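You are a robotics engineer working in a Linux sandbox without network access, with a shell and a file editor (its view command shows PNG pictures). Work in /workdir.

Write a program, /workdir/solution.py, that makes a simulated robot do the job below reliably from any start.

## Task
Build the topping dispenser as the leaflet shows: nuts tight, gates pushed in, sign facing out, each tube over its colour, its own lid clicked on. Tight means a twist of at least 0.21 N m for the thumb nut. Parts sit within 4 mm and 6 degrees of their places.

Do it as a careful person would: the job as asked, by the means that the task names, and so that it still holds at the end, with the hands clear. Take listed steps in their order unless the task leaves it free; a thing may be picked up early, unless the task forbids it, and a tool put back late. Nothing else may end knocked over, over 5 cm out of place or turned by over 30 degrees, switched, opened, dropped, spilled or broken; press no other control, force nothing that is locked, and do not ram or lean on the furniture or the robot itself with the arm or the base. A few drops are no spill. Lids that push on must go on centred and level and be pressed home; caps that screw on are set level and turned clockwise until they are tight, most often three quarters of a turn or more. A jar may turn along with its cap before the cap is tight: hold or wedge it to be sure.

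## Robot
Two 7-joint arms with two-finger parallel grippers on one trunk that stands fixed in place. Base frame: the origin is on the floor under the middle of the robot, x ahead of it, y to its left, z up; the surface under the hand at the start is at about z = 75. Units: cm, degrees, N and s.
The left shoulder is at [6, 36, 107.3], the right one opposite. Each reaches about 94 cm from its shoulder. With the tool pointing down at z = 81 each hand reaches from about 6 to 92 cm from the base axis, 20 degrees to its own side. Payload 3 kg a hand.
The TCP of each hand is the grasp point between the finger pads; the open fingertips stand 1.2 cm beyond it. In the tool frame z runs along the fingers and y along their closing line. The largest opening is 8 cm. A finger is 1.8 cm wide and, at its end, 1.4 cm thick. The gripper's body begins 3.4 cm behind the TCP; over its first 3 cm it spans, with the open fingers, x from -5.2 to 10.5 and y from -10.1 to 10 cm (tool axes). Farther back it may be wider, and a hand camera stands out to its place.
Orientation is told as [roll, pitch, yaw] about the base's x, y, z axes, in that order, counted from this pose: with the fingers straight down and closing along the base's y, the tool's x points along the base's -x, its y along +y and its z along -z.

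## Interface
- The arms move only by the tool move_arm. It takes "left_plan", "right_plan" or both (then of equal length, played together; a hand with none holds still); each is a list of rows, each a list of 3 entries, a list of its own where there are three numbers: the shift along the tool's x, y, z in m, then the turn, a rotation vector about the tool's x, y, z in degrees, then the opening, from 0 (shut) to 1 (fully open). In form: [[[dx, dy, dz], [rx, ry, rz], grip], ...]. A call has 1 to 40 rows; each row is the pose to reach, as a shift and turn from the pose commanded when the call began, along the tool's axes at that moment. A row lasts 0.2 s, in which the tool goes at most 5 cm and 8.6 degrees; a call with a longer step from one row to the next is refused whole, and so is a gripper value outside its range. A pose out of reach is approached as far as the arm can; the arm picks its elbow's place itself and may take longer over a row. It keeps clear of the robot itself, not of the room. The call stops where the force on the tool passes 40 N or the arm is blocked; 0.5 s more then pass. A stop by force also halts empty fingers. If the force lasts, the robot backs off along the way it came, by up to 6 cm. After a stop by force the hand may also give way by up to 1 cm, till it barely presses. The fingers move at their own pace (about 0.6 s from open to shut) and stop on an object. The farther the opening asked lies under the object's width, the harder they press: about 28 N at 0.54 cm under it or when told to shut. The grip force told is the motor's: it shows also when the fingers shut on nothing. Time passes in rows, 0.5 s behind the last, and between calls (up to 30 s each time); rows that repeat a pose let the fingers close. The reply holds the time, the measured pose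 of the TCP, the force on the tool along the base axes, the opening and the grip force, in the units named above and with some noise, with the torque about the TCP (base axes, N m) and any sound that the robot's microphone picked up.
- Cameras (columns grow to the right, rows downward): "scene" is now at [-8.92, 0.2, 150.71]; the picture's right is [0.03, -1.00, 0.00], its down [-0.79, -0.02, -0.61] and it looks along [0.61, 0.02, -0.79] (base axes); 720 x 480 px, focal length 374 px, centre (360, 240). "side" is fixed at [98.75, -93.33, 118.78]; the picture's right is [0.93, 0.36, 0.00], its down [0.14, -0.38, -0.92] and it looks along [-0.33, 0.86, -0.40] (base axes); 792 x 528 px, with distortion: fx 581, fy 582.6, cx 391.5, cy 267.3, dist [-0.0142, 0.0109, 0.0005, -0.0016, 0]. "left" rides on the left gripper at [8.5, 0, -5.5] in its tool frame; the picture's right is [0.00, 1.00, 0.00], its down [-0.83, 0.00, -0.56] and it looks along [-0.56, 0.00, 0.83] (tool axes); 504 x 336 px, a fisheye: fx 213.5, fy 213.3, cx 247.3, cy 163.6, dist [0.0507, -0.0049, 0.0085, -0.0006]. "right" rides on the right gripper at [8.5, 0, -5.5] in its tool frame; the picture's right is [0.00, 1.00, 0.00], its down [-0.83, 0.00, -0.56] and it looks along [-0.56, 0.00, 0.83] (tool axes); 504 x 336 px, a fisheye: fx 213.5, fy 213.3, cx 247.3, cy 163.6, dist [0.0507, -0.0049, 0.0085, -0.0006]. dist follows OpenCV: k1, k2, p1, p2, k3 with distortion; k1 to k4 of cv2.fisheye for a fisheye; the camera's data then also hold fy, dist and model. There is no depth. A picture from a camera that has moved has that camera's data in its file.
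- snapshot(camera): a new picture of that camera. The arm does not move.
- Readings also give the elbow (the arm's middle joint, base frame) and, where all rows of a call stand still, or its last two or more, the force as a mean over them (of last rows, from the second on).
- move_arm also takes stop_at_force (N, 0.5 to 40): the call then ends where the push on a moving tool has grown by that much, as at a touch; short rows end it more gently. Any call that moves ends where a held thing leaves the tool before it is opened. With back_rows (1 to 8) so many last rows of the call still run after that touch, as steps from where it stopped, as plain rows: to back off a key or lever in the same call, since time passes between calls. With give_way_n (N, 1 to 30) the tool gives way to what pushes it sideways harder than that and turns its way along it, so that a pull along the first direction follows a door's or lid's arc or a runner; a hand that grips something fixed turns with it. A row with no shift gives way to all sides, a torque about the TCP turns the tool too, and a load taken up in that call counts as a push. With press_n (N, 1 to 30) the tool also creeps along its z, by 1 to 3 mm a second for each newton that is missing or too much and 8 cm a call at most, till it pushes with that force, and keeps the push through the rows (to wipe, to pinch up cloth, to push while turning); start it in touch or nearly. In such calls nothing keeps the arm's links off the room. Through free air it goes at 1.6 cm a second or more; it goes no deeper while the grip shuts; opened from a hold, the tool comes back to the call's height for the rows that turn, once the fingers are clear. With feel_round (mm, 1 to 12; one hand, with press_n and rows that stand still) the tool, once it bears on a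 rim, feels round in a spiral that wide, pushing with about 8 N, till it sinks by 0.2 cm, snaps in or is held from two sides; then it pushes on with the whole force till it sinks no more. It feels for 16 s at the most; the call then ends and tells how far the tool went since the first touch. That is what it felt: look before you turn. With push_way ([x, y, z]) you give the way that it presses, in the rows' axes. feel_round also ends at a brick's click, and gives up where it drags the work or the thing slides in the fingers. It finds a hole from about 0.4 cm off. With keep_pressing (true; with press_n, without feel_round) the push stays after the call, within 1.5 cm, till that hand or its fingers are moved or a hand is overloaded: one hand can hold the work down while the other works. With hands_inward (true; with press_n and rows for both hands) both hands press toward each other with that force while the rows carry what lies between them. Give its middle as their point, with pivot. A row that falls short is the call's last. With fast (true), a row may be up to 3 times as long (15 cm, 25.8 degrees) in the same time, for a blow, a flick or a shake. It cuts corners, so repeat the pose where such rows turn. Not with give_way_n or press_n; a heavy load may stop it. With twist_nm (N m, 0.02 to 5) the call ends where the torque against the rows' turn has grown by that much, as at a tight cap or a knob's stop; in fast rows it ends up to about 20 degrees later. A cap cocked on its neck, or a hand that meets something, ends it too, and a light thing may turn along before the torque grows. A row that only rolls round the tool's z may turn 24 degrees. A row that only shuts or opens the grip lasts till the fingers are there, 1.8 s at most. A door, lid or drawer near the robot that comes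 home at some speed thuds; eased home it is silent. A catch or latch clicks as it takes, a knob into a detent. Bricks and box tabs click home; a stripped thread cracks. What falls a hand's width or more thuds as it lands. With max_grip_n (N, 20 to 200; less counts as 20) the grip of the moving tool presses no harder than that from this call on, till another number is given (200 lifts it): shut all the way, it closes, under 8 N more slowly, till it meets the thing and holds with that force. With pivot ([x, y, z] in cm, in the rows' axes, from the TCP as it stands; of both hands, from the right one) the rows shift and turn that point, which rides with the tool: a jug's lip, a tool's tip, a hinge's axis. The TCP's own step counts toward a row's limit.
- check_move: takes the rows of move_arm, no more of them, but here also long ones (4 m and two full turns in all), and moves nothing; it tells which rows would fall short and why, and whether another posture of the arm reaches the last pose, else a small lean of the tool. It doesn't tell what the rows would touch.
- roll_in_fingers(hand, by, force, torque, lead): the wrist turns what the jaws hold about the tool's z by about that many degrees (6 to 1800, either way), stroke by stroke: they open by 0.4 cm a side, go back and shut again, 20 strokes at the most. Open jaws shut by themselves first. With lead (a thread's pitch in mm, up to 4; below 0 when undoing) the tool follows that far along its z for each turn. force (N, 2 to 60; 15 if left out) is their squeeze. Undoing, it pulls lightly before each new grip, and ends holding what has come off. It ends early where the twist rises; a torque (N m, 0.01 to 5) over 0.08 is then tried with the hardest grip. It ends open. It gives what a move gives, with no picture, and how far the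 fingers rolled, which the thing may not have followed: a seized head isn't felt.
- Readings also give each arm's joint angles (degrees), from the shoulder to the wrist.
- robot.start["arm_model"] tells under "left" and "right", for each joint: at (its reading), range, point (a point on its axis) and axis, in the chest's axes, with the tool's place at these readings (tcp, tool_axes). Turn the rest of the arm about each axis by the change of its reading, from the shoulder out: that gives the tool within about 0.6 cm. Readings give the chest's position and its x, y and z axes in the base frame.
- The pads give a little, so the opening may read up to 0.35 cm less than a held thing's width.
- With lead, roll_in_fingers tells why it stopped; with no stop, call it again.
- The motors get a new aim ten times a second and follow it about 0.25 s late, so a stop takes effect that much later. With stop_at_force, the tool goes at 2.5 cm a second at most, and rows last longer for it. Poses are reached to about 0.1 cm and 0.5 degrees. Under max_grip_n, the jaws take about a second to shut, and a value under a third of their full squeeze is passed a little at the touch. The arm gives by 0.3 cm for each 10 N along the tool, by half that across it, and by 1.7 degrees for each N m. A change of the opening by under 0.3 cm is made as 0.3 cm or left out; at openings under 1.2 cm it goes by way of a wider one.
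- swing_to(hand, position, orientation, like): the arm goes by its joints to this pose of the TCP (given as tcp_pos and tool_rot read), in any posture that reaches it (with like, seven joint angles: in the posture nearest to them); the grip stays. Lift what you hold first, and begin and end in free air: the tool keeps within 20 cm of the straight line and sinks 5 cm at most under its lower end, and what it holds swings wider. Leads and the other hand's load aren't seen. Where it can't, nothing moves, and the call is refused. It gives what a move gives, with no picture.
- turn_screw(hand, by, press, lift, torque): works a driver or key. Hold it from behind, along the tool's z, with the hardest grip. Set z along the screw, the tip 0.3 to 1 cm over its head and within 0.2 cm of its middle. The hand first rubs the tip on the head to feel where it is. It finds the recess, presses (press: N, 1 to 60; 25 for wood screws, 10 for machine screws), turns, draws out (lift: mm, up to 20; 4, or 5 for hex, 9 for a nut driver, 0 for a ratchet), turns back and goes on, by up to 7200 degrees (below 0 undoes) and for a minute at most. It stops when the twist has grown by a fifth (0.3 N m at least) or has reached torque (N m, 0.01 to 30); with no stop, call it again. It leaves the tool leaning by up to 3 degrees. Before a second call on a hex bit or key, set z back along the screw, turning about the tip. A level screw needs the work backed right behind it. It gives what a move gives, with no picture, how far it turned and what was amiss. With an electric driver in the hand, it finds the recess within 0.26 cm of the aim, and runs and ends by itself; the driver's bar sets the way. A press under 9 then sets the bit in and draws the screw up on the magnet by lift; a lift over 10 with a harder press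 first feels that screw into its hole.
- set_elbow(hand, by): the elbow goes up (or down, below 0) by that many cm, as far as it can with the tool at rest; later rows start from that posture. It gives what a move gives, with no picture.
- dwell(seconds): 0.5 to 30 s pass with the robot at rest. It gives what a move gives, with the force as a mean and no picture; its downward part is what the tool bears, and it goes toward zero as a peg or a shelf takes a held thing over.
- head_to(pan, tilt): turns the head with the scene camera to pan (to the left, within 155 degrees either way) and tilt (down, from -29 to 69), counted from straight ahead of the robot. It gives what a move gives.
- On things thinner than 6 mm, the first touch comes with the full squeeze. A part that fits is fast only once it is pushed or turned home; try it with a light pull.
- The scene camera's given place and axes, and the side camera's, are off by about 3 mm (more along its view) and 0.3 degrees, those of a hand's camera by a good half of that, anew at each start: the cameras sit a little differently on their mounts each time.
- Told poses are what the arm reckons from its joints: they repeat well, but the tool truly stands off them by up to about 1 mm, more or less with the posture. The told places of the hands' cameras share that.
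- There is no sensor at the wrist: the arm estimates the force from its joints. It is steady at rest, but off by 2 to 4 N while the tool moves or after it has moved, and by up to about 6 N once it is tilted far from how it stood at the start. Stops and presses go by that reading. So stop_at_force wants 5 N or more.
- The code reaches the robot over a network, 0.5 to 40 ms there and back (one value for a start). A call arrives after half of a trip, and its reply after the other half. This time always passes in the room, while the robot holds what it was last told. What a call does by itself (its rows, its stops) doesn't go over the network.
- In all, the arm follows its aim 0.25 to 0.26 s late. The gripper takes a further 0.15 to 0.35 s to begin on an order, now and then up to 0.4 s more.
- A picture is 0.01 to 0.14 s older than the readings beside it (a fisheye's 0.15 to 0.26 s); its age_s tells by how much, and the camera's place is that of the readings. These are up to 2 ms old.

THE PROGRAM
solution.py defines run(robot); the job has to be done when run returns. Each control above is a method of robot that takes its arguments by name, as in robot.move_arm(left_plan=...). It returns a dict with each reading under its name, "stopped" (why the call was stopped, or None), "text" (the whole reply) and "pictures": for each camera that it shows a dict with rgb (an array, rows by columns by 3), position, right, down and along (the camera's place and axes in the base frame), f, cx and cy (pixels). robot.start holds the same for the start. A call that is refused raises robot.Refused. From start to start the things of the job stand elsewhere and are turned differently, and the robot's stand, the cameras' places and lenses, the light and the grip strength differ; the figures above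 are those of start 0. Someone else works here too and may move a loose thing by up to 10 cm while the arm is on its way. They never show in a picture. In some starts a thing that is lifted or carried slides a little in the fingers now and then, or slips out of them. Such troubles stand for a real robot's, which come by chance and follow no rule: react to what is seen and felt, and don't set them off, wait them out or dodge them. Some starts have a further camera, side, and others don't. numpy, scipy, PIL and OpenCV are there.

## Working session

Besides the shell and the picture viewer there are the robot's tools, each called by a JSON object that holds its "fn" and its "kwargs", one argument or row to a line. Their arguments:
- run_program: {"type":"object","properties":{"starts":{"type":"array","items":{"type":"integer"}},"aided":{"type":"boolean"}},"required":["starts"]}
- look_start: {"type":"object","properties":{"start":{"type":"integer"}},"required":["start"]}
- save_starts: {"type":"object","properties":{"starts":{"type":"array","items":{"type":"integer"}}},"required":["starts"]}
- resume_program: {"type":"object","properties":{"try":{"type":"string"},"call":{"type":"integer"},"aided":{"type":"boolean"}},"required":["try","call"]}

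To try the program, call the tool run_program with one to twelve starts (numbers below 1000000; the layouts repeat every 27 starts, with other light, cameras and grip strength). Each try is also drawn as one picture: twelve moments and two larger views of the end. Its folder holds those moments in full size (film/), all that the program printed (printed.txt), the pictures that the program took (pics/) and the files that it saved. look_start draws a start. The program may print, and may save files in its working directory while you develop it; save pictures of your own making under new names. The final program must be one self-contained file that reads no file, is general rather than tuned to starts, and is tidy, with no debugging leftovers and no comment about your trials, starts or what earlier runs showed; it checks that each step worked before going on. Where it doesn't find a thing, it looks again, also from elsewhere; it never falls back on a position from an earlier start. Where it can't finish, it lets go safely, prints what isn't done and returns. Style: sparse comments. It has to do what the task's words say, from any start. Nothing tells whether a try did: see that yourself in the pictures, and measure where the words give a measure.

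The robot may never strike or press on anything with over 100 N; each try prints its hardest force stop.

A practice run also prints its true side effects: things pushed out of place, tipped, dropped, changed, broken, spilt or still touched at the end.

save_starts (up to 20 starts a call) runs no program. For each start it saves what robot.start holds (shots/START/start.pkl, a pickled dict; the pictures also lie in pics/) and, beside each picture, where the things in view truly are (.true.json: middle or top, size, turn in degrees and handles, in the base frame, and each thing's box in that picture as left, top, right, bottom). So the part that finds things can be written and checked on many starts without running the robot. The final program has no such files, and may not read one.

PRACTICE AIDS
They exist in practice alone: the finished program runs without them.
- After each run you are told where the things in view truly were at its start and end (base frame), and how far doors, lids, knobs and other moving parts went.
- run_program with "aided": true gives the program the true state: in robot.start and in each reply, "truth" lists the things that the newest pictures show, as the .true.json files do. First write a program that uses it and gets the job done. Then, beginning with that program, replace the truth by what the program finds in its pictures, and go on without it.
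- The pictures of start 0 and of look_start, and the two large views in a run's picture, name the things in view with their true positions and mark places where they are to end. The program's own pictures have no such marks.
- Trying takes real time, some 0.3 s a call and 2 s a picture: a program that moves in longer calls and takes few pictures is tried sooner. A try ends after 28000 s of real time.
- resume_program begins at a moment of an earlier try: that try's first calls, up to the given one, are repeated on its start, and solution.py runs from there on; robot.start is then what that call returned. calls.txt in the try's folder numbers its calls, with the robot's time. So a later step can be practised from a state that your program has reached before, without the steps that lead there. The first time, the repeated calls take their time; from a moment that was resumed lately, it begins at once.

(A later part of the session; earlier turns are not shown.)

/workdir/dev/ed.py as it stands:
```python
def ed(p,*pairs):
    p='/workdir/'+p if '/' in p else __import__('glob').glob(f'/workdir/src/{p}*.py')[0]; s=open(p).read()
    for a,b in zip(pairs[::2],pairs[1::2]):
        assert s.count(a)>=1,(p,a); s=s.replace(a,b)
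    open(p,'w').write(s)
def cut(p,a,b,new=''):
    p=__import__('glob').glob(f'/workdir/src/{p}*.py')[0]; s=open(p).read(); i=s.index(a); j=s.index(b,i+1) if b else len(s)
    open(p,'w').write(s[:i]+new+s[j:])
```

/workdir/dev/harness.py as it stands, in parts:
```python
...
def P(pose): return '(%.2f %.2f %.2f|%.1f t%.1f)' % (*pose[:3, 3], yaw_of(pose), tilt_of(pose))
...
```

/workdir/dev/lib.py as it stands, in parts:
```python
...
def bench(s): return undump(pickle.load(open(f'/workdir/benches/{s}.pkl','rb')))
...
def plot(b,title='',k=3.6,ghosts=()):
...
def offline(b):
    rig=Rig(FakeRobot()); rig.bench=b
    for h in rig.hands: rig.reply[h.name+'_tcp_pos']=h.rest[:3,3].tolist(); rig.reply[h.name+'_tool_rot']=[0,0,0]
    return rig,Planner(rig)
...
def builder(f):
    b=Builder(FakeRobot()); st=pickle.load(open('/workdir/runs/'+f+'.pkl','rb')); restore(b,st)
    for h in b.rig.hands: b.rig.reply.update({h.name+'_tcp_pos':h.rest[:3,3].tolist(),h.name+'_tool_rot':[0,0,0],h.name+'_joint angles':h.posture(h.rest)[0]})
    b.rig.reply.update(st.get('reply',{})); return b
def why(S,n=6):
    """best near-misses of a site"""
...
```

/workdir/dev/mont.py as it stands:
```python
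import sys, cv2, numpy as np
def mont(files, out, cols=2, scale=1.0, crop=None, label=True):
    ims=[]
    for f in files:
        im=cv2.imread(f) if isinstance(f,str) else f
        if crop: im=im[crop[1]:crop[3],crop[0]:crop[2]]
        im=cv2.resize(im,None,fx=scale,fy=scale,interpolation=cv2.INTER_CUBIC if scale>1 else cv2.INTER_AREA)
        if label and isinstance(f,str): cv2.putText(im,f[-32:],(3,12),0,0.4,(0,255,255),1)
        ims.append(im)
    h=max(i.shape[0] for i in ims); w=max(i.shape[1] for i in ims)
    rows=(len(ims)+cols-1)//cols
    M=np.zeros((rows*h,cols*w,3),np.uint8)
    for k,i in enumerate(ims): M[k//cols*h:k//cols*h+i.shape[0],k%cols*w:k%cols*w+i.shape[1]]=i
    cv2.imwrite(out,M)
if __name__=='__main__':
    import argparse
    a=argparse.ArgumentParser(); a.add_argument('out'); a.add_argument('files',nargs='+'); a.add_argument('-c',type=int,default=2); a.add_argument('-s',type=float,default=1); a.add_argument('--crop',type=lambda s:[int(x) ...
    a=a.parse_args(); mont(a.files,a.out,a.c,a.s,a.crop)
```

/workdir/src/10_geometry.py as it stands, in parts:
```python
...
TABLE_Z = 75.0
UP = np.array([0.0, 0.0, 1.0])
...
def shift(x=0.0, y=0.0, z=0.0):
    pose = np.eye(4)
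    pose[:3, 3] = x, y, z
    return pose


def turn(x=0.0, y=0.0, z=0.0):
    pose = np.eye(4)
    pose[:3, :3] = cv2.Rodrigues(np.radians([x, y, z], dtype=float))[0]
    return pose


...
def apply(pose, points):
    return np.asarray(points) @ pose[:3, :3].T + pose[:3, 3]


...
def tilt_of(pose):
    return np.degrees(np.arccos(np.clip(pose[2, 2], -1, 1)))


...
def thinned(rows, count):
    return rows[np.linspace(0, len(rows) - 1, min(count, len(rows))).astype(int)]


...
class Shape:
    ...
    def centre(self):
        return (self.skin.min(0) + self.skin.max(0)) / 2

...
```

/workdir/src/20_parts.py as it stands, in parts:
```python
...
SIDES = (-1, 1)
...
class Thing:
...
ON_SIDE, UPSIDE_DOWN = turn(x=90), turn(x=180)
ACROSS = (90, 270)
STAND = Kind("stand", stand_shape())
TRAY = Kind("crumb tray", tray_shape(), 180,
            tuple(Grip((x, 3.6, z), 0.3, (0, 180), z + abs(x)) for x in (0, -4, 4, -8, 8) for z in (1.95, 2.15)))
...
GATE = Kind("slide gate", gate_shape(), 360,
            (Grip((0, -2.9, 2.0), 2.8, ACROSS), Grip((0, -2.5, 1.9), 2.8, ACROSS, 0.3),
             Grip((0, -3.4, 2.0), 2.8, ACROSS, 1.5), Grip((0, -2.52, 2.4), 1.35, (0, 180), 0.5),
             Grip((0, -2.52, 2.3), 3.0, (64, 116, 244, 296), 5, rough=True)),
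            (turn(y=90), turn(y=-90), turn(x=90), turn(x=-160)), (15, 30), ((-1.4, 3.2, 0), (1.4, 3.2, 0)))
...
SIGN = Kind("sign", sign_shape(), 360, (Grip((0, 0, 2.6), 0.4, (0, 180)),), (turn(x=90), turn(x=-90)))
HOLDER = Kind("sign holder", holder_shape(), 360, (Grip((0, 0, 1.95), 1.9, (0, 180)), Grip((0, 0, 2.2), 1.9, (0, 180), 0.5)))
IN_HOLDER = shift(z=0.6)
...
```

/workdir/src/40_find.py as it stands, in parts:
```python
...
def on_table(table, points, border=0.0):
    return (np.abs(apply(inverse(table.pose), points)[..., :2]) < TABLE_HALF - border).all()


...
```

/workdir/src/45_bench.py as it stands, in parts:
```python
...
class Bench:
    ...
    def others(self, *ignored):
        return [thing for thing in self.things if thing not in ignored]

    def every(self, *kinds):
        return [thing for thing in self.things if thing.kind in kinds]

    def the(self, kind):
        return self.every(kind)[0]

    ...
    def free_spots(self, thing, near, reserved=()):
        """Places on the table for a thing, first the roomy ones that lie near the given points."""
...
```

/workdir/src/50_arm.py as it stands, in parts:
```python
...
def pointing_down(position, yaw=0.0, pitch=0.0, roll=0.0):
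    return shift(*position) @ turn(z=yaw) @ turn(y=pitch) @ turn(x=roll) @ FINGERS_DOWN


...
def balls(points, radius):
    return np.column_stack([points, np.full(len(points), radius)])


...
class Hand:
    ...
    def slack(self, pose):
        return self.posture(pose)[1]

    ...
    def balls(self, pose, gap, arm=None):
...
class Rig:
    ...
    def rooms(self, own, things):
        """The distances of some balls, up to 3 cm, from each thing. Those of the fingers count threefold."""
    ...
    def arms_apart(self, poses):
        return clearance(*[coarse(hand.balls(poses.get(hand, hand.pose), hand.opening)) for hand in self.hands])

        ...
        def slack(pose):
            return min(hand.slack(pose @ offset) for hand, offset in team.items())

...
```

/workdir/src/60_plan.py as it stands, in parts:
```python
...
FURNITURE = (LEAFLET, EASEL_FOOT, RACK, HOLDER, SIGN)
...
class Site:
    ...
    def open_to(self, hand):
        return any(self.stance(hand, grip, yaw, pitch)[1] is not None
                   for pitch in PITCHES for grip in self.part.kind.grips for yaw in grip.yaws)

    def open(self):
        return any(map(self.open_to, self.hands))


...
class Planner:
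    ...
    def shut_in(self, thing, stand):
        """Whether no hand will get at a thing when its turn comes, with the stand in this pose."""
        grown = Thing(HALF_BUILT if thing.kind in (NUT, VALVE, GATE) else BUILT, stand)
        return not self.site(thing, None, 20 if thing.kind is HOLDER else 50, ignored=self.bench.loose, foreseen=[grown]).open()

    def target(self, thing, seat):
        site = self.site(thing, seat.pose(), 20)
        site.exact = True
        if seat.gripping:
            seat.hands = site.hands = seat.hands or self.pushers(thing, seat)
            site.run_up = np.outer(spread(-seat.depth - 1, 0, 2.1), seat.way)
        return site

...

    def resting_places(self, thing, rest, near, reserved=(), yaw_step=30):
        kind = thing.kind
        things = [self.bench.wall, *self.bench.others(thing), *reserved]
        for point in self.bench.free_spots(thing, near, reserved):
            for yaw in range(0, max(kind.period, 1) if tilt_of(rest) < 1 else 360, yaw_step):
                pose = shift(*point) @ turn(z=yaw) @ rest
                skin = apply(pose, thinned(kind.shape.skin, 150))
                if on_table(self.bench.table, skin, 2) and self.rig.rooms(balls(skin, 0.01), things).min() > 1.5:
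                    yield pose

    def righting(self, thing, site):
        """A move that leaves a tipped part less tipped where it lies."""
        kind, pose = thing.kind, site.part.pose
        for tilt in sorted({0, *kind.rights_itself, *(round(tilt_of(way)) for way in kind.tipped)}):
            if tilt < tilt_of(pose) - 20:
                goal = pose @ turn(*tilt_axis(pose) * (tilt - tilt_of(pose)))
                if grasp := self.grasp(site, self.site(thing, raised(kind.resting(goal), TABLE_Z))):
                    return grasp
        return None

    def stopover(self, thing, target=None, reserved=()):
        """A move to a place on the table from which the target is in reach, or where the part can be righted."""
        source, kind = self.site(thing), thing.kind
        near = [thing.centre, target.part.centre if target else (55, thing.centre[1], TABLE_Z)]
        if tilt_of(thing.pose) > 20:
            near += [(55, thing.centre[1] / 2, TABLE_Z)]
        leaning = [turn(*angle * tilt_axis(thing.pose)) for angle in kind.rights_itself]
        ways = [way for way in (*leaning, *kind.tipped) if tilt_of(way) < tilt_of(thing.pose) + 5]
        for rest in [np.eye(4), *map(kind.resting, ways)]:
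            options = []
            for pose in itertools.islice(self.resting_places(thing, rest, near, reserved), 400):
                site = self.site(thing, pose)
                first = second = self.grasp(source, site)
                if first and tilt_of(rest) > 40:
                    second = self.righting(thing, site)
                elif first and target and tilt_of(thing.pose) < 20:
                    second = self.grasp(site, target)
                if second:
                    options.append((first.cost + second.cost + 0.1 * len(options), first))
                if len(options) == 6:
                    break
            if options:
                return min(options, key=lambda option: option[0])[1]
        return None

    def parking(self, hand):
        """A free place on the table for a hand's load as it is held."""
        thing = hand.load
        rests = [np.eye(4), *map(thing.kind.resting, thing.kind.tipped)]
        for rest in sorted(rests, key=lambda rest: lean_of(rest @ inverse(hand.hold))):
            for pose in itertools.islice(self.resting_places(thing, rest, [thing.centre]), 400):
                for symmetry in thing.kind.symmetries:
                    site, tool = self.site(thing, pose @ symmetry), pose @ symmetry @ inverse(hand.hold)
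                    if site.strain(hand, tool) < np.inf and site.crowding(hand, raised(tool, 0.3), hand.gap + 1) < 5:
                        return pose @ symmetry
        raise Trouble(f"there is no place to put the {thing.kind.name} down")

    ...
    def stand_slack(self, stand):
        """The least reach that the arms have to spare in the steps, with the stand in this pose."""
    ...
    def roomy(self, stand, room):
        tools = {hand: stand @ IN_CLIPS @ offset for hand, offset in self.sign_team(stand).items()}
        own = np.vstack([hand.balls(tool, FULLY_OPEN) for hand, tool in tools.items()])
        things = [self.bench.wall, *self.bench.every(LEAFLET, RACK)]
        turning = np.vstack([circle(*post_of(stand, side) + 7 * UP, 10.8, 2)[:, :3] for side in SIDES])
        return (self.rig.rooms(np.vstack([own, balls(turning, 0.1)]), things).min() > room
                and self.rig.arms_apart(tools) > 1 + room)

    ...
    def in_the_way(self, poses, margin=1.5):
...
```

```bash
cd /workdir && cat > /tmp/e.py <<'E'
exec(open('/workdir/dev/ed.py').read())
ed('20','(64, 116, 244, 296), 5, rough=True)','ASLANT, 5, rough=True)','''ACROSS = (90, 270)
''','''ACROSS = (90, 270)
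ASLANT = tuple(yaw + side * angle for yaw in ACROSS for side in SIDES for angle in (13, 26, 39))
''')
cut('60','    def resting_places(','    def righting(','''    def resting_places(self, thing, rest, near, reserved=(), teams=(), yaw_step=30):
        """Free poses on the table that a hand of each team reaches."""
        kind = thing.kind
        things = [self.bench.wall, *self.bench.others(thing), *reserved]
        for point in self.bench.free_spots(thing, near, reserved):
            if all(any(hand.slack(pointing_down(point + 4 * UP)) > 0.5 for hand in team) for team in teams):
                for yaw in range(0, max(kind.period, 1) if tilt_of(rest) < 1 else 360, yaw_step):
                    pose = shift(*point) @ turn(z=yaw) @ rest
                    skin = apply(pose, thinned(kind.shape.skin, 150))
                    if on_table(self.bench.table, skin, 4) and self.rig.rooms(balls(skin, 0.01), things).min() > 1.5:
                        yield pose

''')
ed('60','''        near = [thing.centre, target.part.centre if target else (55, thing.centre[1], TABLE_Z)]
''','''        teams = [[hand for hand in site.hands if site.open_to(hand)] for site in (source, target) if site]
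        near = [thing.centre, target.part.centre if target else (55, thing.centre[1], TABLE_Z)]
''','''self.resting_places(thing, rest, near, reserved), 400):
                site = self.site(thing, pose)
''','''self.resting_places(thing, rest, near, reserved, teams), 400):
                site = self.site(thing, pose, foreseen=foreseen)
''','''        leaning = [turn(''','''        foreseen = [] if target else [self.dispenser]
        leaning = [turn(''',
'''self.resting_places(thing, rest, [thing.centre]), 400)''','''self.resting_places(thing, rest, [thing.centre], teams=[[hand]]), 400)''',
'''        return (self.rig.rooms(np.vstack([own, balls(turning, 0.1)]), things).min() > room
                and self.rig.arms_apart(tools) > 1 + room)''','''        return (self.rig.rooms(np.vstack([own, balls(turning, 0.1)]), things).min() > room
                and self.rig.arms_apart(tools) > 1 + room)''')
E
python /tmp/e.py; cat > /tmp/a.py <<'E'
exec(open('/workdir/dev/lib.py').read())
B=builder('dry/25_14'); pl=B.planner; t=[t for t in B.bench.every(GATE) if not t.parent][0]; why(pl.site(t),3)
ims=[]
for L in (4,7,9,17,23):
    b=bench(L); rig,pl=offline(b); hd=b.the(HOLDER); sg=Thing(SIGN,hd.pose@IN_HOLDER,parent=hd); b.things.append(sg); ok=[]
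    for x,y,yaw in itertools.product(np.arange(45,77,3),range(-24,25,4),(-120,-110,-100,-90,-80,-70,-60,60,70,80,90,100,110,120)):
        g=shift(x,y,75)@turn(z=yaw)
        if pl.stand_slack(g)>2 and pl.roomy(g,1.5) and not any(t.kind in FURNITURE for t in pl.in_the_way([shift(200),g])): ok.append((x,y,yaw,int(pl.shut_in(hd,g))))
    print(L,P(hd.pose),len(ok),[tuple(map(int,o[:3])) for o in ok if not o[3]][:40]); ims.append(plot(b,L,3))
cv2.imwrite('/tmp/m.png',np.vstack([np.hstack(ims[:3]),np.hstack(ims[3:]+ims[:1])]))
E
python /tmp/a.py
```

```text
slide gate (59.09 51.70 75.00|149.2 t0.0) 1 open
   left (0, -2.52, 2.3) y129 p52 lean52 yaw98 
   left (0, -2.52, 2.3) y116 p52 lean52 yaw85 slack-0.7
   left (0, -2.52, 2.3) y116 p45 lean45 yaw85 slack-0.1 wall-0.5 app_wall-0.1
4 (68.49 9.99 75.00|85.7 t0.0) 193 [(45, -16, 60), (45, -16, 70), (45, -16, 80), (45, -12, 60), (45, -12, 70), (45, -12, 80), (45, -12, 90), (45, -12, 100), (45, -8, 60), (45, -8, 70), (45, -8, 80), (45, -8, 90), (45, -8, 100), (45, -8, 110), (45, -4, 60), (45, -4, 70), (45, -4, 80), (45, -4, 90), (45, -4, 100), (45, -4, 110), (45, -4, 120), (45, 0, 60), (45, 0, 70), (45, 0, 80), (45, 0, 90), (45, 0, 100), (45, 0, 110), (45, 0, 120), (45, 4, 60), (45, 4, 70), (45, 4, 80), (45, 4, 90), (45, 4, 100), (45, 4, 110), (45, 4, 120), (45, 8, 70), (45, 8, 80), (45, 8, 90), (45, 8, 100), (45, 8, 110)]
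7 (64.46 8.40 75.00|94.5 t0.0) 145 [(45, -16, 60), (45, -16, 70), (45, -16, 80), (45, -12, 60), (45, -12, 70), (45, -12, 80), (45, -12, 90), (45, -12, 100), (45, -8, 60), (45, -8, 70), (45, -8, 80), (45, -8, 90), (45, -8, 100), (45, -8, 110), (45, -4, 70), (45, -4, 80), (45, -4, 90), (45, -4, 100), (45, -4, 110), (45, -4, 120), (45, 0, 80), (45, 0, 90), (45, 0, 100), (45, 0, 110), (45, 0, 120), (45, 4, 70), (45, 4, 80), (45, 4, 90), (45, 4, 100), (45, 4, 110), (45, 4, 120), (45, 8, 70), (45, 8, 80), (45, 8, 90), (45, 8, 100), (45, 8, 110), (45, 8, 120), (45, 12, 80), (45, 12, 90), (45, 12, 100)]
9 (65.50 6.85 75.00|91.1 t0.0) 153 [(45, -16, 60), (45, -16, 70), (45, -16, 80), (45, -12, 60), (45, -12, 70), (45, -12, 80), (45, -12, 90), (45, -12, 100), (45, -8, 60), (45, -8, 70), (45, -8, 80), (45, -8, 90), (45, -8, 100), (45, -8, 110), (45, -4, 60), (45, -4, 70), (45, -4, 80), (45, -4, 90), (45, -4, 100), (45, -4, 110), (45, -4, 120), (45, 0, 70), (45, 0, 80), (45, 0, 90), (45, 0, 100), (45, 0, 110), (45, 0, 120), (45, 4, 60), (45, 4, 70), (45, 4, 80), (45, 4, 90), (45, 4, 100), (45, 4, 110), (45, 4, 120), (45, 8, 70), (45, 8, 80), (45, 8, 90), (45, 8, 100), (45, 8, 110), (45, 8, 120)]
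17 (58.20 28.82 75.00|62.8 t0.0) 155 [(45, -16, 60), (45, -16, 70), (45, -16, 80), (45, -12, 60), (45, -12, 70), (45, -12, 80), (45, -12, 90), (45, -12, 100), (45, -8, 60), (45, -8, 70), (45, -8, 80), (45, -8, 90), (45, -8, 100), (45, -8, 110), (45, -4, 60), (45, -4, 70), (45, -4, 80), (45, -4, 90), (45, -4, 100), (45, -4, 110), (45, -4, 120), (45, 0, 60), (45, 0, 70), (45, 0, 80), (45, 0, 90), (45, 0, 100), (45, 0, 110), (45, 0, 120), (45, 4, 60), (45, 4, 70), (45, 4, 80), (45, 4, 90), (45, 4, 100), (45, 4, 110), (45, 4, 120), (45, 8, 90), (45, 8, 100), (45, 8, 110), (45, 8, 120), (45, 12, 90)]
23 (67.76 6.94 75.00|83.2 t0.0) 183 [(45, -16, 60), (45, -16, 70), (45, -16, 80), (45, -12, 60), (45, -12, 70), (45, -12, 80), (45, -12, 90), (45, -12, 100), (45, -8, 60), (45, -8, 70), (45, -8, 80), (45, -8, 90), (45, -8, 100), (45, -8, 110), (45, -4, 60), (45, -4, 70), (45, -4, 80), (45, -4, 90), (45, -4, 100), (45, -4, 110), (45, -4, 120), (45, 0, 60), (45, 0, 70), (45, 0, 80), (45, 0, 90), (45, 0, 100), (45, 0, 110), (45, 0, 120), (45, 4, 60), (45, 4, 70), (45, 4, 80), (45, 4, 90), (45, 4, 100), (45, 4, 110), (45, 4, 120), (45, 8, 70), (45, 8, 80), (45, 8, 90), (45, 8, 100), (45, 8, 110)]
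```

View /tmp/m.png

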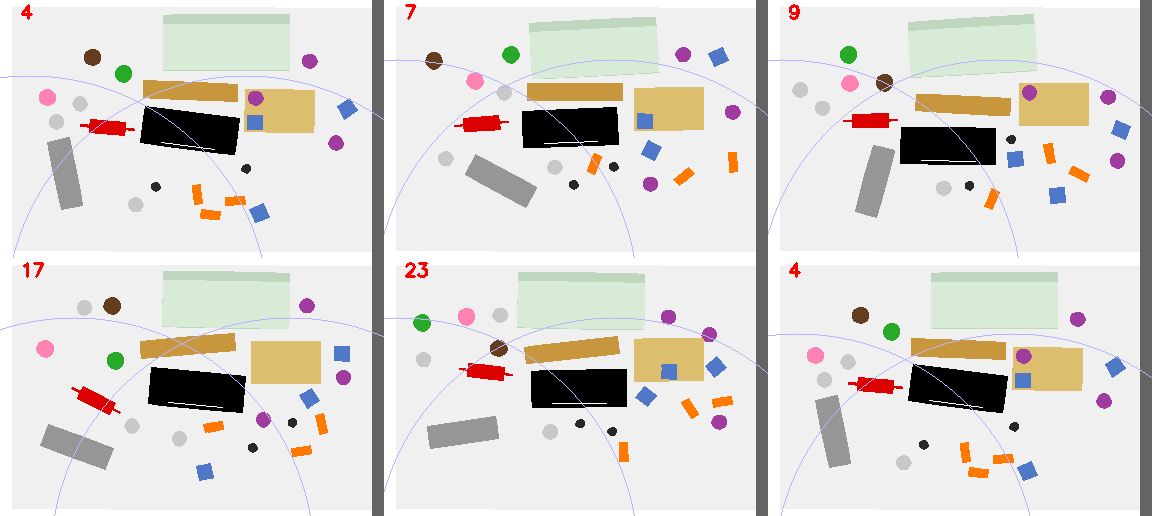

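```bash
cd /workdir && wc -l src/*.py
```

```text
   275 src/10_geometry.py
   190 src/20_parts.py
   270 src/30_view.py
   172 src/40_find.py
    93 src/45_bench.py
   348 src/50_arm.py
   349 src/60_plan.py
   394 src/70_handle.py
   233 src/90_run.py
  2324 total
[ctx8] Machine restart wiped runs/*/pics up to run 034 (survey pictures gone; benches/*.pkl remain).
```

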